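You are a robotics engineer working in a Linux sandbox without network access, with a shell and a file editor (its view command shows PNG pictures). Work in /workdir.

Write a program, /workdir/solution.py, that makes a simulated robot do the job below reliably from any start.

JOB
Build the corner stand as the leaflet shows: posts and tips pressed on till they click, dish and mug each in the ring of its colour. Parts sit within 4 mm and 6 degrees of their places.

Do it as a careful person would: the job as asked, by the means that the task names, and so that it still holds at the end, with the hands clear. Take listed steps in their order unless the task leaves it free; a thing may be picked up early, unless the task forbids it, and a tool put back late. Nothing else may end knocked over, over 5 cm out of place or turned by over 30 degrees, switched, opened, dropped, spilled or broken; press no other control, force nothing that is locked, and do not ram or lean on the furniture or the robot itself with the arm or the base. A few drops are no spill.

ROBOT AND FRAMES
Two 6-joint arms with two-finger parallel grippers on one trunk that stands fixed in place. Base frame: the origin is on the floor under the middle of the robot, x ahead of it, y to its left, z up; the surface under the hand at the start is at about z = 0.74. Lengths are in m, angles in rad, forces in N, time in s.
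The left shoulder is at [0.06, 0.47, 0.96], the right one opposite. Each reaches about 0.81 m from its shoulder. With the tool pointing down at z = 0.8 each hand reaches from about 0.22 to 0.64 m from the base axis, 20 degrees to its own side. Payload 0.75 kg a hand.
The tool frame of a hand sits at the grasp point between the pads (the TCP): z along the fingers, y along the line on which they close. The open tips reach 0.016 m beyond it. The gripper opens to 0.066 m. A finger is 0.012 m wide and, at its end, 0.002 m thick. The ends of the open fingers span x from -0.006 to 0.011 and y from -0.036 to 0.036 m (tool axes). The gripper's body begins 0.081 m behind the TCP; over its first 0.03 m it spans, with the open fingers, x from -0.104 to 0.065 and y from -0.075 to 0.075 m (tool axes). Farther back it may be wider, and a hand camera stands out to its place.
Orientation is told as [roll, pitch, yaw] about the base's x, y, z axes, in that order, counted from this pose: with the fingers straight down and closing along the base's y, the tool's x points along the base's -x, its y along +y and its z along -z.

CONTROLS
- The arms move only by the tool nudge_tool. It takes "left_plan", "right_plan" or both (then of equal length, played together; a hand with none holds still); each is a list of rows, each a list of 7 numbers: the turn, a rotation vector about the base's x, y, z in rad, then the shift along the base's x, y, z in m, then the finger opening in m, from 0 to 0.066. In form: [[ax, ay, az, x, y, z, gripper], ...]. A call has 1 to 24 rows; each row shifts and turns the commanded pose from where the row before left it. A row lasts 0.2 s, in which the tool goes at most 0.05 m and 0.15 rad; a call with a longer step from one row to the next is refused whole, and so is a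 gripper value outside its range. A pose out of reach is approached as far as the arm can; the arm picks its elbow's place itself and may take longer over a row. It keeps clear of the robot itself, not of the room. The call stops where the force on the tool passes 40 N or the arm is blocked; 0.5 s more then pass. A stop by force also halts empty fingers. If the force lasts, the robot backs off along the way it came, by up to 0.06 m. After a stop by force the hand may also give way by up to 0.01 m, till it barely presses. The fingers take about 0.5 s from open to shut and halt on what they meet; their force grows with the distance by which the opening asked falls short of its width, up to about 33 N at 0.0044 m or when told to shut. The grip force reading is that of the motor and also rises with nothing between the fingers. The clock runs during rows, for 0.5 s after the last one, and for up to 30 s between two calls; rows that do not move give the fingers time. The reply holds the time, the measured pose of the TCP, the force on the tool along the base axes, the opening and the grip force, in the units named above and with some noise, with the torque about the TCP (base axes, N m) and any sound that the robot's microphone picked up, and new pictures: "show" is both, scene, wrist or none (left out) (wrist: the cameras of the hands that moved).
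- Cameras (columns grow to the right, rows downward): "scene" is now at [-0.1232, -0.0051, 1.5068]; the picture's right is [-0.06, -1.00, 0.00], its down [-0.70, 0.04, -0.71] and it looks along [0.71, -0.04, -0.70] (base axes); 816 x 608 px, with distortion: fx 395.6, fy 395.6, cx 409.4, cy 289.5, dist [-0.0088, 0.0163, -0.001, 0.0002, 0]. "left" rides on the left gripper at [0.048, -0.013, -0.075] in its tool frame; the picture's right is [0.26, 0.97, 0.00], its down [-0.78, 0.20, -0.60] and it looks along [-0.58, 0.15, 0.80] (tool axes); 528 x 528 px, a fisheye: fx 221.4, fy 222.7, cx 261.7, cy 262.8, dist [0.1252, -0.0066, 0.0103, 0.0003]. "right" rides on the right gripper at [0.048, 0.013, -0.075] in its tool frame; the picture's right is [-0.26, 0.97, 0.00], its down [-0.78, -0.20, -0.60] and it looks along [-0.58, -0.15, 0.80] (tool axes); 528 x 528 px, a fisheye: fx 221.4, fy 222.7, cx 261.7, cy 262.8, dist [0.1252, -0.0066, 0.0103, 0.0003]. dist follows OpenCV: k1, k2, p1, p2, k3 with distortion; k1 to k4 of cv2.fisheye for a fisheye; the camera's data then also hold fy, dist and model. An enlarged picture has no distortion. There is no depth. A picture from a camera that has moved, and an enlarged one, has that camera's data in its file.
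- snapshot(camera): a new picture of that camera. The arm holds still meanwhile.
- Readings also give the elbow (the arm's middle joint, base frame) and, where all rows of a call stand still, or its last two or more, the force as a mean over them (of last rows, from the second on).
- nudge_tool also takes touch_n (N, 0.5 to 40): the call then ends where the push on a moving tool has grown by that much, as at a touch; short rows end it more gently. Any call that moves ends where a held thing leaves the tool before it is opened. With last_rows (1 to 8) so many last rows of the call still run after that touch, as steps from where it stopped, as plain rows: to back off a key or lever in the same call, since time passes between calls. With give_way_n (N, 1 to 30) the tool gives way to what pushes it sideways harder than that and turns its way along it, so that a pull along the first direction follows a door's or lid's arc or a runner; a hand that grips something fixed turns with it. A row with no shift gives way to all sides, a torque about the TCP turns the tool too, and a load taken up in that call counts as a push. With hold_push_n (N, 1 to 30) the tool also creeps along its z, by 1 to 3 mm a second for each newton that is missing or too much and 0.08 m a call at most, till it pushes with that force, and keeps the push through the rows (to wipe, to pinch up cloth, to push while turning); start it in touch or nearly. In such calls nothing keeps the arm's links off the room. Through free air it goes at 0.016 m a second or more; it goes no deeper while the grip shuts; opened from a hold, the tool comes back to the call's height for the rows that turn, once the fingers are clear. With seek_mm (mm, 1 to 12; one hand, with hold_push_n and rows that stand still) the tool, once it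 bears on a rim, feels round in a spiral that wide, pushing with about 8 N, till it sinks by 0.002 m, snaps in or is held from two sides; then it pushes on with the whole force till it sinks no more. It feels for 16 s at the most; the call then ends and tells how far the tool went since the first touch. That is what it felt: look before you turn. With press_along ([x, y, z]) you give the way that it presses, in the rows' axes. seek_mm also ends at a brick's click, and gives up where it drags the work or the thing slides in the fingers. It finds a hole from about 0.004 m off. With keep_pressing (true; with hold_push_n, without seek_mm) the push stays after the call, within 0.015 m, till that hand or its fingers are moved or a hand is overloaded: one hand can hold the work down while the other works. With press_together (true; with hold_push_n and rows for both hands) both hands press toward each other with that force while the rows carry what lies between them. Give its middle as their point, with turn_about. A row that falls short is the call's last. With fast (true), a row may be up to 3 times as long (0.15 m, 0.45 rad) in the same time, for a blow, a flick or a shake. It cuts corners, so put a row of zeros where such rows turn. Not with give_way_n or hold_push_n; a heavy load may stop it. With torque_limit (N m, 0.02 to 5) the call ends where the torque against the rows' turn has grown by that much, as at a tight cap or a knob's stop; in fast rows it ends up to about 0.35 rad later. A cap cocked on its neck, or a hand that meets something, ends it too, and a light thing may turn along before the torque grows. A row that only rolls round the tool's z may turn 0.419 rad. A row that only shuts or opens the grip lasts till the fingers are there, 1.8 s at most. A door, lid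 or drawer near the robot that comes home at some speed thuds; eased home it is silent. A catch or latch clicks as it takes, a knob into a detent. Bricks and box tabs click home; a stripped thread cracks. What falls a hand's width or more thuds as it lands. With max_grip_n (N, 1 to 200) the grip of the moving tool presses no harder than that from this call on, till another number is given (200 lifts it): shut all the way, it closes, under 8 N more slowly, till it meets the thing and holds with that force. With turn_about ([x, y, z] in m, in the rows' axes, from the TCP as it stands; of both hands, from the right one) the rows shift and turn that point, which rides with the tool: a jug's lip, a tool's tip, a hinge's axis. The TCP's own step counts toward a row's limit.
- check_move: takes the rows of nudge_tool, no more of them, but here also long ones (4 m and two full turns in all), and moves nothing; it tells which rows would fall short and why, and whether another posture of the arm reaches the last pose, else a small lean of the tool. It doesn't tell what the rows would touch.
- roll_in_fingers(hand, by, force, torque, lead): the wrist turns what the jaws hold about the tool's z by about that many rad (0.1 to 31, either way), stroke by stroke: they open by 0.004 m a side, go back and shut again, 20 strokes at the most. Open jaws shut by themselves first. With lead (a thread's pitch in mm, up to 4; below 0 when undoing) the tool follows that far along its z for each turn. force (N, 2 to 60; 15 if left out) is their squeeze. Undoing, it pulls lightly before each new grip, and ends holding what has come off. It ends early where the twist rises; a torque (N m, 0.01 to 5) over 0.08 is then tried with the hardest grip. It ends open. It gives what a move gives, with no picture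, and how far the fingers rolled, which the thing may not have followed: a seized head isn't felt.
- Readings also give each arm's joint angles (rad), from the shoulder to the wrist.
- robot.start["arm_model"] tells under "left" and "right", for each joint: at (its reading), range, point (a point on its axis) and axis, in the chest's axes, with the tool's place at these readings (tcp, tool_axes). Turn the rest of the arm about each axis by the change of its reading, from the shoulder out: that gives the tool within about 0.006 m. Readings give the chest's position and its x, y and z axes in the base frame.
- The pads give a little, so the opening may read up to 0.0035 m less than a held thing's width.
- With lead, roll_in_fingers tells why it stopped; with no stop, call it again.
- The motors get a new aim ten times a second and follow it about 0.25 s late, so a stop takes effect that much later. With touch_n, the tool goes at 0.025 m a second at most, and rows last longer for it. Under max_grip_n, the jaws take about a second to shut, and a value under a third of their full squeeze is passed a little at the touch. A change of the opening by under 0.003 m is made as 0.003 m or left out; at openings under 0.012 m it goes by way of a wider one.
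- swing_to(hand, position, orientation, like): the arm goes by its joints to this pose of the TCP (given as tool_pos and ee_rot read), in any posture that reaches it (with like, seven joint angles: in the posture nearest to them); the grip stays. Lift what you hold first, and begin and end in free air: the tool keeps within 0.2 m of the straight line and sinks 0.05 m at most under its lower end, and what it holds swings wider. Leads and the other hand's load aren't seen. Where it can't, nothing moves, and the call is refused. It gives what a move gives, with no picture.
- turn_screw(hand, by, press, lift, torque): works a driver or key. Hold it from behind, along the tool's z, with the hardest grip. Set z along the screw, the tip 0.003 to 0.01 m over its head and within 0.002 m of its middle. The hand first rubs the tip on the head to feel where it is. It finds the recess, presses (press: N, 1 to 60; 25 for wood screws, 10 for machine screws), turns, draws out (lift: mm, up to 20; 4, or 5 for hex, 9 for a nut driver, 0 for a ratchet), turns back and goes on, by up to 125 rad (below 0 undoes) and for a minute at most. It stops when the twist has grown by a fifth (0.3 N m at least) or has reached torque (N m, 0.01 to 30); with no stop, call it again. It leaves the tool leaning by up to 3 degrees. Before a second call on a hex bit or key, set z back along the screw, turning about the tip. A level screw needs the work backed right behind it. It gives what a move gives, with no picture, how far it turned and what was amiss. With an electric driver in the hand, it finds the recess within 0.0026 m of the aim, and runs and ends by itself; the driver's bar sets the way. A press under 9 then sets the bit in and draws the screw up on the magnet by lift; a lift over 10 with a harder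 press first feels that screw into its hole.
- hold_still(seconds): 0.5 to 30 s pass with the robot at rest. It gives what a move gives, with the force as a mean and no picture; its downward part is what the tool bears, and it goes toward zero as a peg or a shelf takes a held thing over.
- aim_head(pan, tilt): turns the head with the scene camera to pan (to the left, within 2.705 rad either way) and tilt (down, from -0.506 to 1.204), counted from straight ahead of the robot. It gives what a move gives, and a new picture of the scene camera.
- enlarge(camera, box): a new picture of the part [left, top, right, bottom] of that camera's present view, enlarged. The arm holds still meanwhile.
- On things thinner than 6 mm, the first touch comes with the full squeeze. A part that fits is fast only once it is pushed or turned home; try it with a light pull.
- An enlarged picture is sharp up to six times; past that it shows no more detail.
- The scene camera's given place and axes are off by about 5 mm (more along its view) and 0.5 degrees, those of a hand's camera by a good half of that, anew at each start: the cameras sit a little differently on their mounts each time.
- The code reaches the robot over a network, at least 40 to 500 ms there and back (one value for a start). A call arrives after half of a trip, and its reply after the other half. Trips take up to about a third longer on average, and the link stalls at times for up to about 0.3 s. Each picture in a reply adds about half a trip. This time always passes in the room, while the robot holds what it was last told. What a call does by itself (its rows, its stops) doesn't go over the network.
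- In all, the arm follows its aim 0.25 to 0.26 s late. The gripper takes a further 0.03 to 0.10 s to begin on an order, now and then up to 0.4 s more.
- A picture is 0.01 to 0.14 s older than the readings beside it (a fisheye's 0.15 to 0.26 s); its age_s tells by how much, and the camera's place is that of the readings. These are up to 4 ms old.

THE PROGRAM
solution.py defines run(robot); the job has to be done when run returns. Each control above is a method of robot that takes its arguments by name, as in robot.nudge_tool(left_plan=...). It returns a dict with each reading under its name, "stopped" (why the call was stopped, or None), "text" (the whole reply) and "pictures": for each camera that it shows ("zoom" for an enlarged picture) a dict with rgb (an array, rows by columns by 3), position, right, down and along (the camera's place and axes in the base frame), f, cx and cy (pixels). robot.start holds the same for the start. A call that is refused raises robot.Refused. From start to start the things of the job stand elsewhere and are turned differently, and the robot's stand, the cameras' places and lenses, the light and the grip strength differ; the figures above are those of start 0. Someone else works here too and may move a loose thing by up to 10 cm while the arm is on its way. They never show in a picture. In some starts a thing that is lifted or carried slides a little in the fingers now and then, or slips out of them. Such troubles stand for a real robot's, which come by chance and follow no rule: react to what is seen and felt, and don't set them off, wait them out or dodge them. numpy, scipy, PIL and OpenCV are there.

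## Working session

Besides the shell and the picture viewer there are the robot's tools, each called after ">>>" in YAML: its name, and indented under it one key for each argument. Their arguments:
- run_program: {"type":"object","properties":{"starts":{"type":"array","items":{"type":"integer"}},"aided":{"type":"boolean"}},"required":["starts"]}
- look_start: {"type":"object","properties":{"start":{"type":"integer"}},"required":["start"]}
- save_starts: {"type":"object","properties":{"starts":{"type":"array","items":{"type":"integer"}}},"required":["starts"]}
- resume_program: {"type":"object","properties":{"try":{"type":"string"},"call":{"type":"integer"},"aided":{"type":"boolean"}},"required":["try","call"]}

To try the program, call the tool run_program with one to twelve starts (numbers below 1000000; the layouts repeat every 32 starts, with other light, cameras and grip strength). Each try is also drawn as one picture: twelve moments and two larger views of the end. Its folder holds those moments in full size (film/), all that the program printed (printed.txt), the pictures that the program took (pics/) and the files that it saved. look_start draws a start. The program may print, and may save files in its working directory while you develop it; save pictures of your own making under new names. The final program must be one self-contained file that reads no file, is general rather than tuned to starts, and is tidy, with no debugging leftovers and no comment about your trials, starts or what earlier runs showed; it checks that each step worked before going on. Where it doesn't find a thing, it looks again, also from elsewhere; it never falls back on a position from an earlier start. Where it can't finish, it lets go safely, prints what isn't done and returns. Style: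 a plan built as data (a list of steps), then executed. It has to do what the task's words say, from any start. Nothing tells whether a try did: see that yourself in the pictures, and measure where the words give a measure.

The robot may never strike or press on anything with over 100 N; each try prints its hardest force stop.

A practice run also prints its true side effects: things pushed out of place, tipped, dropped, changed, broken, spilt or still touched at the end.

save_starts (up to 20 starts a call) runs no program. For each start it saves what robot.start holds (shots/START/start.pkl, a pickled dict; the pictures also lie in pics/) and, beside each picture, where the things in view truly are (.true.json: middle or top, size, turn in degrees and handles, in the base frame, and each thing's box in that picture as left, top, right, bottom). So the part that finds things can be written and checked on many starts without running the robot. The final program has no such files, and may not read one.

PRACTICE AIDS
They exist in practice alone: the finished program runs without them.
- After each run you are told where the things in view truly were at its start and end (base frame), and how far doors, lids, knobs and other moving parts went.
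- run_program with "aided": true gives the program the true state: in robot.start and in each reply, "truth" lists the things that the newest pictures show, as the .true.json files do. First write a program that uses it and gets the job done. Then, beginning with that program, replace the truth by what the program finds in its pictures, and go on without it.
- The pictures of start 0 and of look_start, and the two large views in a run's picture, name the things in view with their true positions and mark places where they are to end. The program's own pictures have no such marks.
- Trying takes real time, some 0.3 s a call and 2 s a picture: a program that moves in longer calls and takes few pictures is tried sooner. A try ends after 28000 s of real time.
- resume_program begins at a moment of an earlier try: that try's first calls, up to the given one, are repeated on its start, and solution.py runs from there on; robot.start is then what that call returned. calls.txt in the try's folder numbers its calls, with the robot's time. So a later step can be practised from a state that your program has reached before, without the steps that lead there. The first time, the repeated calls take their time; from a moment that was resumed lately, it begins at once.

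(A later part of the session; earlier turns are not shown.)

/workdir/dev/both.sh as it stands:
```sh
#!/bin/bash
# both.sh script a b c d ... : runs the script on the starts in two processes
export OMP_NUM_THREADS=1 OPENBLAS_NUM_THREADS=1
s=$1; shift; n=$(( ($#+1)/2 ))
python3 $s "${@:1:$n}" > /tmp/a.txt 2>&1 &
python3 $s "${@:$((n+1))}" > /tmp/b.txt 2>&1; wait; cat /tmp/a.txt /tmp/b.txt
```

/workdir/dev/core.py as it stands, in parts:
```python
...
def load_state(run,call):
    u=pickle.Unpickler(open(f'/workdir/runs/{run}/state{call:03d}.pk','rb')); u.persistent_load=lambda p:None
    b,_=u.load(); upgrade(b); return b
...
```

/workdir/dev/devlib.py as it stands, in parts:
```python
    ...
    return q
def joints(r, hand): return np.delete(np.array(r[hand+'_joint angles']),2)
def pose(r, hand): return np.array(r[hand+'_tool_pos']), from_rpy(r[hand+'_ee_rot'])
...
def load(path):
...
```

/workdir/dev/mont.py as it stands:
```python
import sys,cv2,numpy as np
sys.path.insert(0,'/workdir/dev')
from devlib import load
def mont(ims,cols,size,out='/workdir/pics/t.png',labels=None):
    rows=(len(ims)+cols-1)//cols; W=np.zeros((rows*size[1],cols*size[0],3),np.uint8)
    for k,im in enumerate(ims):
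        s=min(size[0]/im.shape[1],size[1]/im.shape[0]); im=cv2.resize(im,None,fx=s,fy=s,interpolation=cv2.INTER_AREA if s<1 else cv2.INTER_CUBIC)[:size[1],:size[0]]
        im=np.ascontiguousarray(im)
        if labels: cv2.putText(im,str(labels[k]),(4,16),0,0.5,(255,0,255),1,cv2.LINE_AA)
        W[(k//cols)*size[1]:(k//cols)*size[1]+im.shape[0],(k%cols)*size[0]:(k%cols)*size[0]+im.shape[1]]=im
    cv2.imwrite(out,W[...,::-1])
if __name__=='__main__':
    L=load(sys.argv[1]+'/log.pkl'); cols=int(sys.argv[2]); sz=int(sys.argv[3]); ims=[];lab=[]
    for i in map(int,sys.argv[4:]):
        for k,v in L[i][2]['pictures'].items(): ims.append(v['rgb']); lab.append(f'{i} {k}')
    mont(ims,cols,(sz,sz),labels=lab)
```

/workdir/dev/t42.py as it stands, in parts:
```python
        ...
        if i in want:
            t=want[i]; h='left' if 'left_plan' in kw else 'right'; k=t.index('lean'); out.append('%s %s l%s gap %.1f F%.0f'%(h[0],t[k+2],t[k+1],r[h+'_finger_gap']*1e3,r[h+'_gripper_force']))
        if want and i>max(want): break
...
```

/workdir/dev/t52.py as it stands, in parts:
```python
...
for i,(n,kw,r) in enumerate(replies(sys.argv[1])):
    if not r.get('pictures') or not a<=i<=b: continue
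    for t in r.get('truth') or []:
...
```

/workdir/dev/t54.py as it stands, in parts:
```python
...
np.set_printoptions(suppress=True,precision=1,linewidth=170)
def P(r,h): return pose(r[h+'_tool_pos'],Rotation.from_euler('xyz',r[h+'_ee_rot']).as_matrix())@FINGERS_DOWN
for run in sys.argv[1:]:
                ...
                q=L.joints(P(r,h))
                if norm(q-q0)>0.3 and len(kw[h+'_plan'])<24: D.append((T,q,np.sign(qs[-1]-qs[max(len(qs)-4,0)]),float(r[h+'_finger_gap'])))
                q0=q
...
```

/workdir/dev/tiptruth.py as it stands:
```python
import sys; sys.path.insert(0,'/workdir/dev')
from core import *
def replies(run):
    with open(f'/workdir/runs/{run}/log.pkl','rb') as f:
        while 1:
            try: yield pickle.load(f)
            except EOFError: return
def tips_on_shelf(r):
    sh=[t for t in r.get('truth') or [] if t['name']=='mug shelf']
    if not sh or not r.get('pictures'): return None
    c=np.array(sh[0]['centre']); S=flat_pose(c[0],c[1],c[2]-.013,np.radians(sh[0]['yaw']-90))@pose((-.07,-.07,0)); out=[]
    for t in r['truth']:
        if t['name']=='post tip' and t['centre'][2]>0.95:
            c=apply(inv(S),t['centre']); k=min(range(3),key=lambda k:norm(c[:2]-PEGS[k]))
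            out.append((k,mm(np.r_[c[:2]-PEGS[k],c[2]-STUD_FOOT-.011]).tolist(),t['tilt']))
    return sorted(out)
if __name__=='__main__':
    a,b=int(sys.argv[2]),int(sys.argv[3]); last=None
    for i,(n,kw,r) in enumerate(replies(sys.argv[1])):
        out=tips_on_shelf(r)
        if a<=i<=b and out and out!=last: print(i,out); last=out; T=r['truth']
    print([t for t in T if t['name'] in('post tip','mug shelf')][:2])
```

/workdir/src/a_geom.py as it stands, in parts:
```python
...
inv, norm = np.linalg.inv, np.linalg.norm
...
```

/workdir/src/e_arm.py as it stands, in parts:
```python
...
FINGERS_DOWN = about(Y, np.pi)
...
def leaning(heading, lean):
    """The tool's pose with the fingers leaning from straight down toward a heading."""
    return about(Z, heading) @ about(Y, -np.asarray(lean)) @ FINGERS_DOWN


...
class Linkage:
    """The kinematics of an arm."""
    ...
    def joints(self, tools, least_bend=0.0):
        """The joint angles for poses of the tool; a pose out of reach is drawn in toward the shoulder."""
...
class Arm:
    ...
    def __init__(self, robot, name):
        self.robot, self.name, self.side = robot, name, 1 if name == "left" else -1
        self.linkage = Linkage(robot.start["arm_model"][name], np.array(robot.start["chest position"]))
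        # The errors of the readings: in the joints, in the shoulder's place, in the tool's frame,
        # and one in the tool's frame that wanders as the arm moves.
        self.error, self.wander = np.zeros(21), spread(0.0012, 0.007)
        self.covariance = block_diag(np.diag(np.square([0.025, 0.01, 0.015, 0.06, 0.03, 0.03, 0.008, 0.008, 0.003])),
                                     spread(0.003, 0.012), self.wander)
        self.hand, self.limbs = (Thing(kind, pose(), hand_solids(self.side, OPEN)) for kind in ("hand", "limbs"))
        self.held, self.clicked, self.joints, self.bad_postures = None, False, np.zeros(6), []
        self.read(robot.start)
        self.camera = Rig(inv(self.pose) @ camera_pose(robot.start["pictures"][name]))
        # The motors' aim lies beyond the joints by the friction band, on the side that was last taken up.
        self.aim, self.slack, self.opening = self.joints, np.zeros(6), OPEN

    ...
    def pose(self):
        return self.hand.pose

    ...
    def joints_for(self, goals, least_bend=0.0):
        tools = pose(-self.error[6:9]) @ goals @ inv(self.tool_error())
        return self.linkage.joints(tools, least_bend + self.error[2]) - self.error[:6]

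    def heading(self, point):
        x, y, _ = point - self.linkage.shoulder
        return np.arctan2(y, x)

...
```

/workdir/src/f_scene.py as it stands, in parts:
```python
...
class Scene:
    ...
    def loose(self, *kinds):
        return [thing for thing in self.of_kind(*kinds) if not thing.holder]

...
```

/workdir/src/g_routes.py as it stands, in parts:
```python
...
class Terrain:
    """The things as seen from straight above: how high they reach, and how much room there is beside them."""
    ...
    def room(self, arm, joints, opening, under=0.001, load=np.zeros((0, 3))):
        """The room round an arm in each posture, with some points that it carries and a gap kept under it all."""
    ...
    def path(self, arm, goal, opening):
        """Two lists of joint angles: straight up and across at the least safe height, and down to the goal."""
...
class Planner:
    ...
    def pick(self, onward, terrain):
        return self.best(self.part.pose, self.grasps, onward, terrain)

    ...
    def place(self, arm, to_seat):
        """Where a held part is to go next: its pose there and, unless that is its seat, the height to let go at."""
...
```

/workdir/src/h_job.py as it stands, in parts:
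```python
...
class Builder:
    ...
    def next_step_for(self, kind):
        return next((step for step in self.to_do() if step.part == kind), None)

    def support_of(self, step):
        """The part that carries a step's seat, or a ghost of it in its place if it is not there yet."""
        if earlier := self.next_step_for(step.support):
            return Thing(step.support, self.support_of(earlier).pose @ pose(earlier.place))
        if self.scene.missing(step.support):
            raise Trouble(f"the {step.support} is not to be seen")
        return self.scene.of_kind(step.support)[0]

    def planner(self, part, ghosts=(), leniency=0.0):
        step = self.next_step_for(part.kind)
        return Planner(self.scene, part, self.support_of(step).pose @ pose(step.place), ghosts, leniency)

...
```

View /workdir/runs/047_start2078/film.png

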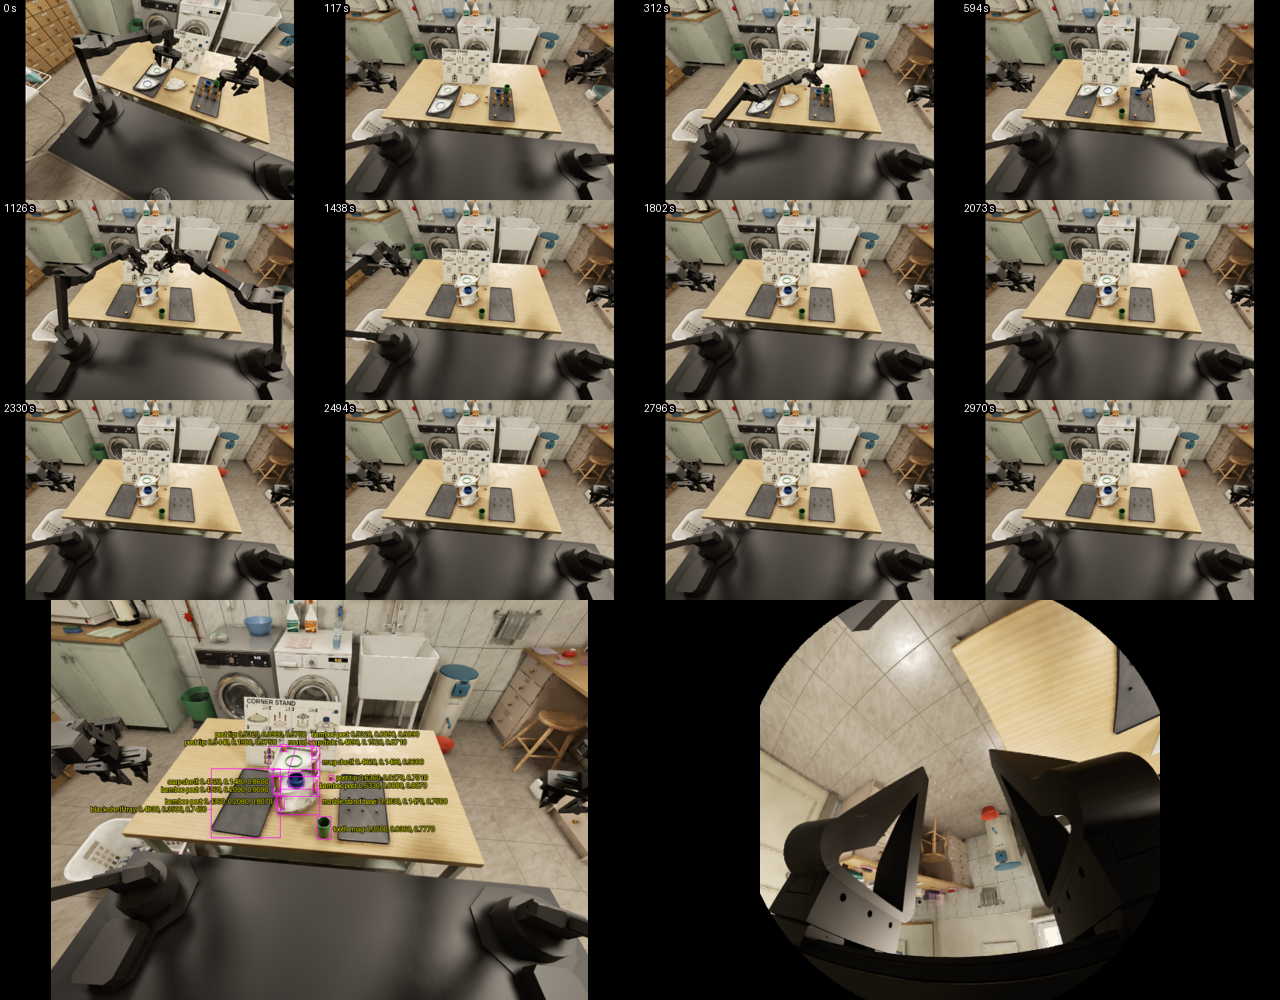

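```bash
cd /workdir; grep -n "def load_state" -A12 dev/core.py; grep -n "def upgrade" -A12 dev/core.py; cat > dev/t55.py <<'EOF'
import sys,time; sys.path.insert(0,'/workdir/dev')
from core import *
import core
for n in sys.argv[2:]:
    b=load_state(f'/workdir/runs/{sys.argv[1]}/state{n}.pk'); b=b[0] if isinstance(b,tuple) else b
    for part in b.scene.loose(*ROUND):
        st=b.next_step_for(part.kind); sup=b.support_of(st)
        if sup in b.scene.things: 
            P=b.planner(part,leniency=0.8); aw=dict.fromkeys(P.arms,P.grasps.cost); print(n,part.kind,part.place.round(3),'now',P.pick(aw,P.now).cost); continue
        t=time.time(); P=b.planner(part,[sup],leniency=0.5); aw=dict.fromkeys(P.arms,P.grasps.cost)
        a,c=P.pick(aw,P.now),P.pick(aw,P.later)
        print(n,part.kind,part.place.round(3),'d %.3f/%.3f'%(norm((part.centre-sup.centre)[:2]),2*sup.size),'now %.1f %s later %.1f %s'%(a.cost,a.arm.name,c.cost,c.arm.name),'%.1fs'%(time.time()-t))
EOF
python3 dev/t55.py 047_start2078 097 811
```

```text
77:def load_state(run,call):
78-    u=pickle.Unpickler(open(f'/workdir/runs/{run}/state{call:03d}.pk','rb')); u.persistent_load=lambda p:None
79-    b,_=u.load(); upgrade(b); return b
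80-def load_look(path):
81-    u=pickle.Unpickler(open(path,'rb')); u.persistent_load=lambda p:None
82-    sc,arm,part,views,subjects=u.load()
83-    for v in views: v.rgb=cv2.imdecode(v.rgb,1)
84-    for t in sc.things: t.reshape(SHAPES[t.kind])
85-    return sc,arm,part,views,subjects
74:def upgrade(b):
75-    b.scene.__dict__.setdefault('witness',None); b.scene.__dict__.setdefault('floors',[('table','tray'),FLAT])
76-    for t in b.scene.things: t.reshape(SHAPES[t.kind]); t.__dict__.setdefault('home',bool(t.holder and not t.in_hand))
77-def load_state(run,call):
78-    u=pickle.Unpickler(open(f'/workdir/runs/{run}/state{call:03d}.pk','rb')); u.persistent_load=lambda p:None
79-    b,_=u.load(); upgrade(b); return b
80-def load_look(path):
81-    u=pickle.Unpickler(open(path,'rb')); u.persistent_load=lambda p:None
82-    sc,arm,part,views,subjects=u.load()
83-    for v in views: v.rgb=cv2.imdecode(v.rgb,1)
84-    for t in sc.things: t.reshape(SHAPES[t.kind])
85-    return sc,arm,part,views,subjectsTraceback (most recent call last):
  File "/workdir/dev/t55.py", line 5, in <module>
    b=load_state(f'/workdir/runs/{sys.argv[1]}/state{n}.pk'); b=b[0] if isinstance(b,tuple) else b
TypeError: load_state() missing 1 required positional argument: 'call'
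```

```bash
cd /workdir; sed -i "s#b=load_state(f.*#b=load_state(sys.argv[1],int(n))#" dev/t55.py; python3 dev/t55.py 047_start2078 097 811
```

```text
097 post [ 0.529 -0.174  0.745] now 0.19508160827669385
097 post [ 0.464 -0.173  0.745] now 0.1349211654854673
097 post [ 0.465 -0.063  0.745] now 0.14340448351417648
097 post [ 0.53  -0.063  0.745] now 0.6778567935545156
097 post [ 0.464 -0.118  0.745] now 0.1486893202910747
097 post [ 0.529 -0.119  0.745] now 0.32794819767539174
097 mug [ 0.613 -0.162  0.745] d 0.327/0.200 now 0.9 right later 0.9 right 0.5s
097 dish [ 0.594 -0.093  0.745] d 0.256/0.200 now inf left later inf left 0.5s
097 tip [ 0.357 -0.069  0.745] d 0.244/0.200 now 0.1 left later 0.1 left 0.5s
097 tip [0.353 0.298 0.745] d 0.207/0.200 now 0.4 left later 0.4 left 0.5s
097 tip [0.637 0.017 0.74 ] d 0.194/0.200 now inf left later inf left 0.4s
811 mug [0.351 0.03  0.74 ] now 0.09013338457866725
811 tip [0.637 0.017 0.74 ] now inf
```

```bash
cd /workdir; cat > dev/t56.py <<'EOF'
import sys,time; sys.path.insert(0,'/workdir/dev')
from core import *
import core
b=load_state('047_start2078',811); part=b.scene.loose('tip')[0]
m=load(0)['arm_model']['left'] if 0 else pickle.load(open('/workdir/shots/0/start.pkl','rb'))['arm_model']['left']
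print({k:m[k] for k in('at','range')})
for arm in b.arms:
    print(arm.name,'err',arm.error[:9].round(3))
    for lean in np.arange(0.5,1.45,0.1):
        best=None
        T=pose(part.place+(0,0,0.016))@leaning(arm.heading(part.place),lean)@pose((-.003,0,-.009))
        j=arm.joints_for(T); ter=Terrain([t for t in b.scene.things if t is not part]) if lean==0.5 else ter
        print('  %.1f'%lean,j.round(2),'room %.3f'%ter.room(arm,j[None],0.04)[0])
EOF
python3 dev/t56.py; cat > /tmp/q.py <<'EOF'
import sys; sys.path.insert(0,'/workdir/dev')
from tiptruth import *
import glob
for run in sorted(glob.glob('/workdir/runs/04[07]_*')):
    mx={}
    for n,kw,r in replies(os.path.basename(run)):
        if n=='start' or 'arm_model' in r: L={h:Linkage(r['arm_model'][h],np.array(r['chest position'])) for h in('left','right')}
        for h in('left','right'):
            if h+'_tool_pos' in r:
                q=L[h].joints(pose(r[h+'_tool_pos'],Rotation.from_euler('xyz',r[h+'_ee_rot']).as_matrix())@FINGERS_DOWN)
                if q[1]>mx.get(h,(-9,))[0]: mx[h]=(round(q[1],3),round(q[2],3),r[h+'_joint angles'][1],r[h+'_joint angles'][3])
                for k in r:
                    if 'out of' in k and h in k: print('   SHORT',h,q.round(3),r[h+'_joint angles'],r[k])
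    print(run[-14:],mx)
EOF
python3 /tmp/q.py
```

```text
{'at': [1.01927, 0.83287, 0.0, 0.62012, 0.00297, 1.70746, 1.01281], 'range': [[-3.05433, 3.05433], [-1.81514, 1.22173], [0.0, 0.0], [0.03491, 3.10669], [-3.05433, 3.05433], [-1.8326, 2.19911], [-3.05433, 3.05433]]}
left err [-0.008 -0.002 -0.002 -0.017 -0.003  0.074  0.005 -0.001 -0.   ]
  0.5 [-0.66  0.03  0.    0.02  1.05 -0.09] room -0.053
  0.6 [-0.66  0.05  0.    0.02  0.93 -0.09] room -0.053
  0.7 [-0.66 -0.1   0.34  0.02  0.64 -0.09] room -0.053
  0.8 [-0.66 -0.18  0.56  0.02  0.41 -0.09] room -0.053
  0.9 [-0.66 -0.22  0.69  0.02  0.21 -0.09] room -0.053
  1.0 [-0.66 -0.23  0.79  0.08  0.03 -0.15] room -0.053
  1.1 [-0.66 -0.23  0.85  3.15  0.14 -3.21] room -0.053
  1.2 [-0.66 -0.21  0.89  3.15  0.3   3.06] room -0.053
  1.3 [-0.66 -0.18  0.9   3.15  0.45  3.06] room -0.053
  1.4 [-0.66 -0.13  0.89  3.15  0.58  3.06] room -0.053
right err [-0.017 -0.001  0.001  0.022 -0.039 -0.048 -0.011 -0.005  0.001]
  0.5 [ 0.71  0.03 -0.   -0.02  1.08  0.05] room 0.009
  0.6 [ 0.71  0.05 -0.   -0.02  0.96  0.05] room -0.003
  0.7 [ 0.71  0.07 -0.   -0.01  0.84  0.05] room 0.009
  0.8 [ 0.71  0.09 -0.   -0.01  0.72  0.04] room 0.019
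  0.9 [ 0.71  0.12 -0.   -0.01  0.59  0.04] room 0.014
  1.0 [ 0.71 -0.    0.31  0.01  0.3   0.03] room -0.009
  1.1 [ 0.71 -0.04  0.44  0.1   0.1  -0.07] room -0.011
  1.2 [ 0.71 -0.04  0.51  3.04  0.15 -3.01] room -0.011
  1.3 [ 0.71 -0.01  0.54  3.09  0.29 -3.05] room -0.013
  1.4 [ 0.71  0.03  0.53  3.1   0.43 -3.06] room -0.053
/040_start1019 {'left': (np.float64(-0.377), np.float64(0.842), 0.997, 1.038), 'right': (np.float64(-0.34), np.float64(0.596), 1.033, 0.792)}
/040_start2019 {'left': (np.float64(-0.284), np.float64(0.701), 1.091, 0.897), 'right': (np.float64(-0.309), np.float64(0.626), 1.066, 0.822)}
/040_start2022 {'left': (np.float64(-0.196), np.float64(0.615), 1.18, 0.81), 'right': (np.float64(-0.492), np.float64(0.684), 0.883, 0.88)}
/040_start2027 {'left': (np.float64(-0.211), np.float64(0.637), 1.164, 0.833), 'right': (np.float64(-0.284), np.float64(0.78), 1.089, 0.979)}
/040_start2042 {'left': (np.float64(-0.322), np.float64(0.623), 1.052, 0.82), 'right': (np.float64(-0.225), np.float64(0.721), 1.147, 0.92)}
/040_start2043 {'left': (np.float64(-0.307), np.float64(0.645), 1.068, 0.84), 'right': (np.float64(-0.341), np.float64(0.694), 1.035, 0.89)}
   SHORT right [ 0.852 -0.183  0.298  0.078  0.707 -0.098] [0.852, 1.194, 0.0, 0.489, 0.08, 0.712, -0.099] row 2 (row 2: joint 2 at its end (1 is at the shoulder); short by 0.004 m and 0.0 rad)
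/040_start2046 {'left': (np.float64(-0.329), np.float64(0.621), 1.045, 0.817), 'right': (np.float64(-0.164), np.float64(0.243), 1.208, 0.445)}
/040_start2047 {'left': (np.float64(-0.353), np.float64(0.782), 1.021, 0.981), 'right': (np.float64(-0.341), np.float64(0.687), 1.033, 0.885)}
/047_start1019 {'left': (np.float64(-0.257), np.float64(0.528), 1.119, 0.723), 'right': (np.float64(-0.381), np.float64(0.791), 0.993, 0.99)}
   SHORT left [-0.866 -0.805  0.901  0.448  2.185 -2.458] [0.866, 0.571, 0.0, 1.096, -0.449, 2.185, 2.457] row 21 (row 21: joint 5 at its end (1 is at the shoulder); short by 0.004 m and 0.035 rad)
/047_start2019 {'left': (np.float64(-0.283), np.float64(0.702), 1.093, 0.897), 'right': (np.float64(-0.19), np.float64(0.488), 1.185, 0.682)}
/047_start2030 {'left': (np.float64(-0.191), np.float64(0.635), 1.185, 0.829), 'right': (np.float64(-0.273), np.float64(0.81), 1.1, 1.009)}
/047_start2042 {'left': (np.float64(-0.239), np.float64(0.581), 1.134, 0.778), 'right': (np.float64(-0.243), np.float64(0.627), 1.131, 0.826)}
/047_start2043 {'left': (np.float64(-0.213), np.float64(0.601), 1.162, 0.794), 'right': (np.float64(-0.362), np.float64(1.07), 1.014, 1.264)}
/047_start2046 {'left': (np.float64(-0.298), np.float64(0.71), 1.079, 0.904), 'right': (np.float64(-0.276), np.float64(0.911), 1.098, 1.108)}
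/047_start2050 {'left': (np.float64(-0.606), np.float64(0.543), 0.771, 0.735), 'right': (np.float64(-0.422), np.float64(0.922), 0.953, 1.117)}
/047_start2078 {'left': (np.float64(-0.205), np.float64(0.526), 1.169, 0.724), 'right': (np.float64(-0.337), np.float64(0.753), 1.037, 0.949)}
```

```bash
cd /workdir; cat > dev/t57.py <<'EOF'
import sys,time; sys.path.insert(0,'/workdir/dev')
from core import *
import core
for n in (97,811):
  b=load_state('047_start2078',n); part=max(b.scene.loose('tip'),key=lambda t:t.place[0]); arm=b.arms[0]
  ter=Terrain([t for t in b.scene.things if t is not part]); out=[]
  for depth,h in((.009,.016),(.011,.014),(.013,.014)):
    for lean in np.arange(0.6,1.2,0.025):
      for dh in np.arange(-0.6,0.61,0.05):
        T=pose(part.place+(0,0,h))@leaning(arm.heading(part.place)+dh,lean)@pose((-.003,0,-depth))
        j=arm.joints_for(T)
        if j[1]<-0.165 and j[4]>0.2 and j[4]<2 and abs(j[3])<2: out.append((ter.room(arm,j[None],0.04,0)[0],depth,lean,dh,*j))
  out.sort(reverse=True); print(n,len(out))
  for o in out[:6]: print(np.round(o,3))
EOF
python3 dev/t57.py; grep -h "does not show the" runs/0[34]*/dev.log | wc -l
```

```text
97 399
[ 0.012  0.011  0.825  0.25  -0.726 -0.166  0.548  0.566  0.455 -0.808]
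[ 0.009  0.013  0.825  0.25  -0.726 -0.177  0.567  0.575  0.449 -0.818]
[ 0.009  0.013  0.8    0.25  -0.724 -0.165  0.528  0.51   0.491 -0.753]
[ 0.009  0.011  0.825 -0.25  -0.593 -0.166  0.548 -0.534  0.457  0.638]
[ 0.007  0.013  0.925  0.35  -0.762 -0.175  0.622  0.994  0.438 -1.303]
[ 0.007  0.013  0.9    0.35  -0.759 -0.17   0.595  0.902  0.459 -1.211]
811 408
[-0.024  0.013  1.175  0.35  -0.785 -0.167  0.777  1.919  0.465 -2.219]
[-0.024  0.013  1.025  0.4   -0.787 -0.165  0.663  1.329  0.462 -1.664]
[-0.026  0.013  1.15   0.35  -0.783 -0.172  0.769  1.845  0.447 -2.147]
[-0.026  0.013  1.125  0.35  -0.781 -0.176  0.76   1.764  0.431 -2.067]
[-0.026  0.013  1.1    0.35  -0.779 -0.18   0.749  1.677  0.419 -1.98 ]
[-0.026  0.013  1.075  0.35  -0.777 -0.183  0.736  1.582  0.409 -1.887]
117
```

```bash
cd /workdir; cat dev/t52.py; cat > dev/t58.py <<'EOF'
"""things that jumped while no hand was near (someone else)"""
import sys; sys.path.insert(0,'/workdir/dev')
from tiptruth import *
for run in sys.argv[1:]:
    last=None; out=[]; slips=0
    if not os.path.exists(f'/workdir/runs/{run}/log.pkl'): continue
    known=[]; touched=[]
    for i,(n,kw,r) in enumerate(replies(run)):
        if 'left the tool' in str(r.get('stopped')): out.append('DROP@%d'%i)
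        for h in('left','right'):
            if h+'_tool_pos' in r and r[h+'_tool_pos'][2]<0.86 and r[h+'_finger_gap']<0.06 and abs(r[h+'_gripper_force'])>5: touched.append(np.array(r[h+'_tool_pos']))
        T=r.get('truth')
        if not T or not (r.get('pictures') and 'scene' in r['pictures']): continue
        now=[(t['name'],np.array(t['centre'])) for t in T]
        if not known: known=now; continue
        gone=[(n0,c0) for n0,c0 in known if not any(n1==n0 and norm(c1-c0)<.008 for n1,c1 in now)]
        new=[(n1,c1) for n1,c1 in now if not any(n1==n0 and norm(c1-c0)<.008 for n0,c0 in known)]
        for n1,c1 in new:
            if c1[2]>0.8 or any(norm((p-c1)[:2])<0.035 for p in touched): continue
            g=[c0 for n0,c0 in gone if n0==n1 and norm(c0-c1)<0.13]
            if g: c0=min(g,key=lambda c:norm(c-c1)); out.append('%d %s %s->%s %.0f'%(i,n1.split()[-1],c0[:2].round(3),c1.round(3),norm(c1-c0)*1e3))
        known=now+[k for k in gone if not any(k[0]==n1 for n1,_ in new)]
    print(run,*out,sep=' | ',flush=True)
EOF
bash dev/both.sh dev/t58.py $(ls runs | grep -E "^0(29|32|35|36|38|40|47)_") | cut -c1-260
```

```text
"""changes of the true poses over a run: t52.py RUN a b [name..]"""
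import sys; sys.path.insert(0,'/workdir/dev')
from tiptruth import *
a,b=int(sys.argv[2]),int(sys.argv[3]); last={}
for i,(n,kw,r) in enumerate(replies(sys.argv[1])):
    if not r.get('pictures') or not a<=i<=b: continue
    for t in r.get('truth') or []:
        if not any(k in t['name'] for k in sys.argv[4:]): continue
        key=np.r_[t['centre'],t['tilt']/1000,t['yaw']/1000*('tip' not in t['name'])]; old=last.setdefault(t['name'],[])
        if not any(abs(key-o).max()<0.0025 for o in old): old.append(key); print(i,t['name'],t['centre'],'yaw',t['yaw'],'tilt',t['tilt'])
029_start11
029_start13
029_start16
029_start17
029_start19
029_start2 | 528 tip [ 0.288 -0.327]->[ 0.351 -0.336  0.756] 64
029_start31 | 496 tip [ 0.299 -0.132]->[ 0.341 -0.193  0.756] 74
029_start4
032_start13
032_start2
032_start20 | DROP@170 | DROP@233
032_start22
032_start23
032_start30
032_start31
032_start9
035_start0
035_start20
035_start24
035_start26 | DROP@386
035_start28
035_start29 | DROP@522
035_start30
035_start31 | 478 tip [ 0.299 -0.132]->[ 0.356 -0.159  0.756] 63
036_start1
036_start17
036_start20
036_start26
036_start29
036_start3
036_start30 | 519 shelf [0.568 0.344]->[0.541 0.359 0.758] 31
036_start5
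038_start12 | 716 mug [ 0.539 -0.228]->[ 0.514 -0.21   0.782] 31
038_start13
038_start17
038_start2
038_start20 | 758 mug [ 0.707 -0.168]->[ 0.716 -0.221  0.777] 54
038_start22
038_start7
038_start9 | 264 dish [ 0.583 -0.146]->[ 0.53  -0.157  0.757] 54
040_start1019 | 284 dish [ 0.551 -0.062]->[ 0.521 -0.069  0.757] 31
040_start2019
040_start2022
040_start2027 | 471 shelf [0.586 0.251]->[0.526 0.275 0.758] 65
040_start2042 | 462 dish [ 0.604 -0.192]->[ 0.574 -0.128  0.757] 71
040_start2043
040_start2046
040_start2047 | 738 mug [ 0.563 -0.203]->[ 0.553 -0.145  0.782] 59
047_start1019
047_start2019 | DROP@848
047_start2030
047_start2042
047_start2043 | 700 tip [0.429 0.007]->[0.484 0.027 0.751] 59
047_start2046 | 389 mug [ 0.613 -0.153]->[ 0.577 -0.157  0.782] 36
047_start2050
047_start2078 | 59 tip [0.545 0.009]->[0.636 0.027 0.751] 93
```

```bash
cd /workdir; for s in 2019 2046 2030 1019; do bash dev/brief.sh 047_start$s | cut -c1-240; done
```

```text
== /workdir/runs/047_start2019
42 t335 #4 tip(aside) l c5.5 l0.30 | stop  minq 0.60/0.75 n4
70 t421 #8 post l c1.0 l0.40 | seat | d(0.5,1.4) | snap@8.0  minq 0.69/0.77 n7
123 t557 #15 post l c0.2 l0.30 | seat | d(0.4,1.8) | snap@8.0  minq 0.70/0.74 n7
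177 t697 #22 post l c1.7 l0.70 | seat | d(0.3,2.6) | PUSH l1.18 | snap@16.0 | d(1.2,-0.9)  minq 0.66/0.75 n9
258 t905 #31 soap shelf l c0.3 l0.00 | seat | d(0.6,0.6) | d(0.7,0.6)  minq 0.70/0.69 n7
294 t999 #38 dish l c1.9 l0.70 | seat | d(1.0,0.9) | d(1.0,0.8)  minq 0.76/0.69 n7
334 t1102 #45 post l c0.3 l0.50 | seat | d(0.4,1.2) | snap@13.0  minq 0.74/0.75 n7
387 t1258 #52 post l c1.3 l0.60 | seat | d(0.6,1.2) | PUSH l1.18 | snap@20.0 | d(1.1,-1.2)  minq 0.74/0.67 n9
463 t1467 #61 post l c2.7 l0.80 | seat | **479 #63 PRINT Trouble: the left arm stopped: left hand out of reach, approached as far as the arm can  minq 0.81/0.84 n2
seat | d(0.2,1.2) | snap@10.5  minq 0.76/0.77 n5
528 t1661 #68 mug shelf l c0.2 l0.10 | seat | d(0.3,2.8) | d(0.6,1.4)  minq 0.67/0.67 n7
565 t1760 #75 tip l c0.2 l0.30 | seat | d(0.4,4.3) | PUSH l1.18 | snap@16.0 | d(0.1,-0.4)  minq 0.71/0.64 n10
641 t1993 #85 tip l c0.2 l0.30 | seat | d(0.4,4.2) | PUSH l1.18 | snap@20.0 | d(0.6,0.5)  minq 0.48/0.47 n10
718 t2236 #95 tip l c0.6 l0.40 | seat | d(0.4,5.2) | PUSH l1.18 | snap@20.0 | d(1.2,-0.3)  minq 0.65/0.57 n11
801 t2570 #106 mug r c10.2 l0.95 | stop  minq 0.62/0.62 n4
831 t2653 #110 mug l c0.2 l0.45 | seat | thud | **848 #112 STOPPED stopped in row 8 (left hand): the held thing left the tool; the commanded pose is now the measured one [[-0.6, 1.4, -1.2], [1.3, -1.1, -0.5]]  minq 0.81/0.73 n2
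**848 #112 PRINT Trouble: the left arm stopped: stopped in row 8 (left hand): the held thing left the tool; the commanded pose is now the measured one
859 t2746 #112 mug r c9.0 l0.12 | stop  minq 0.73/0.72 n4
893 t2848 #116 mug l c2.0 l0.52 | seat | d(1.3,1.) | d(0.9,0.2) | **956 #123 PRINT The stand is built.  minq 0.50/0.66 n7
**956 #123 end
== /workdir/runs/047_start2046
41 t348 #4 tip(aside) l c6.6 l0.60 | stop  minq 0.78/0.79 n4
70 t438 #8 tip(aside) l c9.0 l0.57 | **76 #9 PRINT Trouble: the left camera does not show the tip where expected  minq 0.80/0.30 n1
89 t525 #9 tip(aside) l c9.5 l0.57 | stop  minq 0.75/0.46 n4
119 t635 #13 post l c0.9 l0.60 | seat | d(0.9,3.5) | PUSH l1.18 | snap@20.0 | d(0.4,0.6)  minq 0.80/0.78 n9
197 t830 #22 post l c2.0 l0.70 | seat | d(0.4,3.2) | snap@10.5  minq 0.81/0.66 n7
252 t981 #29 post l c2.2 l0.70 | seat | d(0.3,4.7) | PUSH l1.18 | snap@16.0 | d(0.4,0.4)  minq 0.84/0.75 n9
333 t1187 #38 soap shelf l c0.3 l0.00 | seat | d(1.3,2.2) | d(1.1,2.)  minq 0.81/0.88 n7
373 t1300 #45 mug(aside) r c6.3 l0.40 | **383 #47 PRINT Trouble: the right camera does not show the mug where expected  minq 0.58/-0.02 n2
393 t1362 #47 post(aside) r c5.7 l0.40 | stop  minq 0.86/0.70 n4
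420 t1438 #51 dish r c7.2 l0.55 | stop  minq 0.71/0.84 n4
447 t1509 #55 dish l c0.9 l0.40 | seat | d(0.7,0.7) | d(0.7,0.5)  minq 0.74/0.62 n7
488 t1623 #62 post l c0.2 l0.30 | seat | d(0.5,1.5) | snap@15.5  minq 0.74/0.74 n7
545 t1786 #69 post r c3.1 l1.00 | seat | d(0.7,1.) | snap@10.5  minq 0.77/0.79 n7
601 t1945 #76 post r c5.5 l0.30 | stop  minq 0.84/0.78 n4
629 t2009 #80 post l c0.2 l0.30 | seat | d(0.2,1.6) | PUSH l1.18 | snap@16.0 | d(0.4,1.1)  minq 0.68/0.70 n9
705 t2225 #89 mug shelf l c0.2 l0.20 | seat | d(0.6,1.6) | d(0.6,0.6)  minq 0.71/0.84 n7
746 t2326 #96 tip l c0.2 l0.40 | seat | d(0.1,5.2) | PUSH l1.18 | snap@24.0 | d(0.1,0.)  minq 0.72/0.64 n10
822 t2592 #106 tip l c1.7 l0.50 | seat | d(0.2,4.8) | PUSH l1.18 | **935 #118 PRINT Trouble: the tip did not click  minq 0.66/0.39 n12
PUSH r1.18 | snap@8.0 | d(0.2,0.5)  minq 0.82/0.74 n2
967 t3116 #120 tip l c2.4 l0.57 | seat | d(0.4,4.9) | PUSH l1.18 | snap@16.0 | d(0.1,0.4)  minq 0.78/0.59 n9
1044 t3395 #129 mug r c6.2 l1.30 | seat | d(0.5,0.7) | d(2.8,0.6) | **1102 #136 PRINT The stand is built.  minq 0.63/0.59 n7
**1102 #136 end
== /workdir/runs/047_start2030
41 t347 #4 post r c3.8 l0.80 | seat | d(1.3,9.6) | d(0.2,5.6) | snap@15.5  minq 0.74/0.74 n10
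116 t538 #14 post r c0.7 l0.50 | seat | d(0.8,0.8) | snap@13.0  minq 0.78/0.79 n7
167 t677 #21 post r c1.3 l0.60 | seat | d(0.5,1.3) | snap@8.0  minq 0.84/0.74 n7
219 t820 #28 soap shelf l c0.4 l0.00 | seat | d(1.1,4.1) | d(0.9,1.5)  minq 0.87/0.84 n7
263 t938 #35 dish r c0.8 l0.55 | seat | d(0.4,0.4) | d(1.3,0.2)  minq 0.77/0.62 n7
308 t1064 #42 post l c2.4 l0.80 | seat | d(0.4,0.4) | snap@8.0  minq 0.81/0.72 n7
362 t1225 #49 post r c0.8 l0.60 | seat | d(0.4,0.8) | snap@13.0  minq 0.69/0.76 n7
421 t1395 #56 post r c1.2 l0.70 | seat | d(0.4,1.5) | snap@10.5  minq 0.80/0.73 n7
474 t1561 #63 mug shelf l c0.3 l0.20 | seat | d(1.1,1.) | d(1.3,1.)  minq 0.87/0.83 n7
518 t1679 #70 tip l c6.1 l0.90 | seat | d(0.1,4.4) | PUSH l1.18 | snap@12.0 | d(0.2,-0.2)  minq 0.62/0.61 n10
597 t1946 #80 tip r c1.9 l0.70 | seat | d(0.6,4.8) | PUSH r1.18 | snap@20.0 | d(0.5,0.3)  minq 0.72/0.48 n11
686 t2277 #91 tip r c3.5 l0.90 | seat | d(0.5,5.1) | PUSH l1.18 | snap@12.0 | d(1.0,-0.)  minq 0.60/0.65 n9
760 t2545 #100 mug r c1.2 l0.80 | seat | d(1.3,4.8) | d(0.5,2.2) | d(1.0,0.7) | **841 #110 PRINT The stand is built.  minq 0.63/0.50 n10
**841 #110 end
== /workdir/runs/047_start1019
41 t350 #4 post l c1.6 l0.70 | seat | d(0.4,2.1) | PUSH l1.18 | snap@20.0 | d(0.2,0.7)  minq 0.54/0.73 n9
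125 t604 #13 post l c0.4 l0.50 | seat | d(0.3,2.2) | snap@10.5  minq 0.81/0.72 n7
177 t775 #20 post l c1.4 l0.60 | seat | d(0.7,1.6) | snap@13.0  minq 0.73/0.68 n7
230 t945 #27 soap shelf l c0.3 l0.10 | seat | d(0.9,1.4) | d(1.3,1.)  minq 0.73/0.95 n7
269 t1072 #34 dish r c6.4 l0.40 | stop  minq 0.78/0.53 n4
300 t1173 #38 dish l c0.4 l0.15 | seat | d(1.0,0.8) | d(1.3,0.5)  minq 0.74/0.63 n7
343 t1319 #45 post l c2.5 l0.80 | seat | d(0.4,1.7) | snap@10.5  minq 0.79/0.79 n7
397 t1502 #52 post r c2.1 l0.90 | seat | d(0.2,6.4) | snap@18.0  minq 0.75/0.79 n7
455 t1696 #59 post r c2.2 l0.90 | seat | d(0.6,4.6) | PUSH l1.18 | snap@20.0 | d(0.6,-1.1)  minq 0.81/0.80 n9
536 t1969 #68 mug shelf l c0.3 l0.10 | seat | d(0.8,0.3) | d(1.4,1.)  minq 0.79/0.91 n7
576 t2091 #75 tip l c0.8 l0.30 | seat | d(0.2,4.6) | PUSH l1.18 | snap@12.0 | d(0.9,-0.)  minq 0.74/0.57 n10
656 t2390 #85 tip l c1.8 l0.60 | seat | d(0.4,4.7) | PUSH r1.18 | snap@24.0 | d(0.3,0.4)  minq 0.65/0.54 n9
732 t2696 #94 tip l c5.2 l0.30 | seat | d(0.1,4.3) | PUSH l1.18 | snap@16.0 | d(0.7,-0.1)  minq 0.66/0.63 n10
818 t3091 #104 mug r c2.7 l1.00 | seat | d(0.2,0.7) | d(3.0,-0.2) | **879 #111 PRINT The stand is built.  minq 0.61/0.59 n7
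**879 #111 end
```

```bash
cd /workdir; grep -h "LAG" runs/047*/dev.log | python3 -c "
import sys,re,numpy as np
E=[];S=[]
for l in sys.stdin:
    a=re.findall(r'\[([^\]]*)\]',l); E.append([float(x) for x in a[0].split()]); S.append([float(x) for x in a[1].split()])
E=np.array(E);S=np.array(S); print(len(E))
np.set_printoptions(suppress=True,precision=1)
print('excess pct',np.percentile(abs(E),[50,90,99,100],axis=0)); print('mm',np.percentile(S,[0,1,10,50,90,99,100],axis=0))
"; grep -B6 -A6 "SHORT" runs/047_start2019/dev.log | cut -c1-220; grep -B8 -A16 "STOPPED" runs/047_start2019/dev.log | cut -c1-220
```

```text
544
excess pct [[  4.   18.   32.   10.   23.   11. ]
 [ 19.   36.   75.   31.   65.7  39.7]
 [ 45.3  91.7 189.4  59.3 118.6  82.1]
 [ 64.  149.  259.   78.  166.   91. ]]
mm [[ -8.4  -7.6 -28.4]
 [ -6.4  -5.6 -26.1]
 [ -3.3  -3.1 -15.7]
 [ -0.2   0.1  -3.4]
 [  2.8   3.3  10.8]
 [  5.1   7.1  22.5]
 [  6.6   8.9  26.6]]
466 1477    LAG left [  0.  22. -39.   5.  22.  -5.] mm [ 1.6 -1.8 -1.9] q [-0.93 -0.43  0.5  -0.13  0.72  0.2 ] F [ 0.2 -1.1  1. ]
468 1479   look#62 q [0.85 0.84] hand [-0.2 -0.3  0.1  0.  -0.1 -0.1]  part [ 0.   0.9 -0. ] err [-0.8  0.1  0. ] tilt 0
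471 1484   look#63 q [0.81 0.85] hand [ 0.   0.7  0.2 -0.1  0.1 -0.1]  part [-0.1 -0.4 -0. ] err [-0.9 -0.3  0. ] tilt 0
475 1490   grasp miss [-0.1  0.5  1.8  0.  -0.1  0.2]
477 1495    LAG left [  0. -22.   8.  -6.  -3.   6.] mm [ 0.6 -1.7 13.2] q [-0.93 -0.31  0.58 -0.15  0.53  0.23] F [-0.2  0.2 -3. ]
477 1495  deliver seat [0.353 0.244 0.862] gap 16.5 [-0.86 -0.8   1.15  0.38  1.95 -2.67]
479 1513    SHORT row 21 (row 21: joint 5 at its end (1 is at the shoulder); short by 0.004 m and 0.035 rad)
479 1513 PRINT Trouble: the left arm stopped: left hand out of reach, approached as far as the arm can
482 1527    LAG left [-28. -14.  55.  30. -77. -23.] mm [  3.1  -0.1 -12. ] q [ 0.33 -1.92  1.93 -0.01  1.32  0.  ] F [2.7 0.2 2. ]
489 1538  deliver seat [0.351 0.245 0.862] gap 16.5 [-0.32 -1.04  1.56 -0.67  1.53  2.26]
491 1557    LAG left [ -3. -20.  -1.   1.  -8.  -1.] mm [-0.6 -1.1  6.3] q [-0.32 -1.14  1.37 -0.69  1.78  2.06] F [-4.2  1.4 -1.7]
494 1575    LAG right [  2.  -4. -31.   1.  24.  -1.] mm [-0.5  1.8 12.7] q [ 1.18 -0.93  1.02  0.    0.69 -0.03] F [-2.4 -4.4 -0.8]
497 1580   look#64 q [0.76 1.  ] hand [-1.   0.1  0.8  0.   0.2  0.1] 
833 2664    LAG right [ -4.  -5.  39. -18. -49. -18.] mm [ -0.5  -4.5 -10.2] q [-0.34 -1.92  1.95  0.04  1.25 -0.04] F [ 2.3 -1.1  2.3]
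836 2673    LAG left [ -2.  -3. -33.  -2.  18.   1.] mm [-1.2 -1.4 12.7] q [-1.1  -0.67  0.48  0.04  1.34 -0.06] F [-2.9  6.9 -1.9]
837 2675    LAG left [ -0.  18. -24.   3.  15.  -2.] mm [ 1.4 -1.8 -3.2] q [-1.1  -0.66  0.87  0.04  0.92 -0.06] F [ 0.6 -0.6  1.3]
839 2678   look#111 q [0.81 0.73] hand [-0.4  0.4 -0.1  0.1  0.1 -0. ]  part [ 1.2 -0.8  0. ] err [ 0.2 -0.9  0. ] tilt 0
842 2682   look#112 q [0.82 0.79] hand [-0.1  0.3 -0.6  0.  -0.1 -0.1]  part [-0.3  0.3  0. ] err [-0.2 -0.7  0. ] tilt 0
845 2687   grasp miss [-1.  -0.2  0.1 -0.1 -0.1 -0.4]
847 2692  deliver seat [0.421 0.212 0.961] gap 46.6 [-0.65 -1.35  1.56  0.07  0.91 -0.13]
848 2698    heard thud
848 2698    STOPPED stopped in row 8 (left hand): the held thing left the tool; the commanded pose is now the measured one [[-0.6, 1.4, -1.2], [1.3, -1.1, -0.5]]
848 2698 PRINT Trouble: the left arm stopped: stopped in row 8 (left hand): the held thing left the tool; the commanded pose is now the measured one
852 2709    LAG left [ -1.  13.  21.   3. -19.  -8.] mm [ 0.7  0.5 -9.6] q [ 0.3  -1.95  1.96  0.02  1.26 -0.01] F [2.  0.7 2. ]
859 2744 found mug 0.96 [ 0.43  -0.081  0.769] axis [1.  0.2 0. ] [0.1 2.3 0. ]
859 2746 ROUTE mug on the x right cost 9.0 lean 0.12 w48 [ 0.393 -0.091  0.769] [ 0.77 -0.37  0.71  0.08  1.33  0.47]
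861 2777    LAG right [  2. -22.   3.   6.  -6.  -2.] mm [-1.6  1.2 10.7] q [ 0.76 -0.65  0.45  0.08  1.9   0.5 ] F [-5.6 -5.  -3.7]
862 2779    LAG right [  2.  15. -37.   0.  25.   8.] mm [1.3 2.4 2.6] q [ 0.76 -0.5   0.63  0.08  1.54  0.47] F [2.7 0.7 1.9]
865 2782 ways [0.82 0.72]
865 2783   look#113 q [0.88 0.83] hand [-0.6  0.6 -2.5 -0.5 -0.3  0.1]  part [ 1.2 -0.1 -0. ] err [ 0.1 -0.1  0. ] tilt 91
869 2788 ways [0.65 0.59]
869 2789   look#114 q [0.86 0.87] hand [ 0.1  0.3 -1.4 -0.1  0.1  0.1]  part [-1.2 -0.1 -0. ] err [-1.5 -0.8  0. ] tilt 91
875 2798   grasp miss [ 0.4  0.4 -0.8  0.4 -0.3  0. ]
877 2805  deliver stop [ 0.35  -0.118  0.769] gap 45.4 [ 0.97 -0.57  1.11 -0.05  1.12 -0.61]
878 2815    LAG right [ 18.  -9.  24. -31. -29.  28.] mm [-2.7  1.4 -2. ] q [ 0.95 -0.63  1.08 -0.02  1.24 -0.64] F [ 3.1  5.3 -2.5]
882 2822   look#115 q [0.8  0.72] hand [-0.6 -0.6 -1.8  0.  -0.2  0.2]  inhand [-0.2  0.1  2.8  0.2 -1.8 -0.3] err [-0.2 -1.5 -1.5] tilt 91
886 2830   look#116 q [0.73 0.82] hand [ 0.1 -0.  -0.2  0.  -0.2  0. ]  inhand [ 0.2  0.2 -0.6 -0.   0.6  0.3] err [ 0.3 -1.6 -2. ] tilt 92
891 2844   press 0 [ 0.1  0.1  0.  -0.   0.  -0. ] F [-0.6  0.1  0. ]
```

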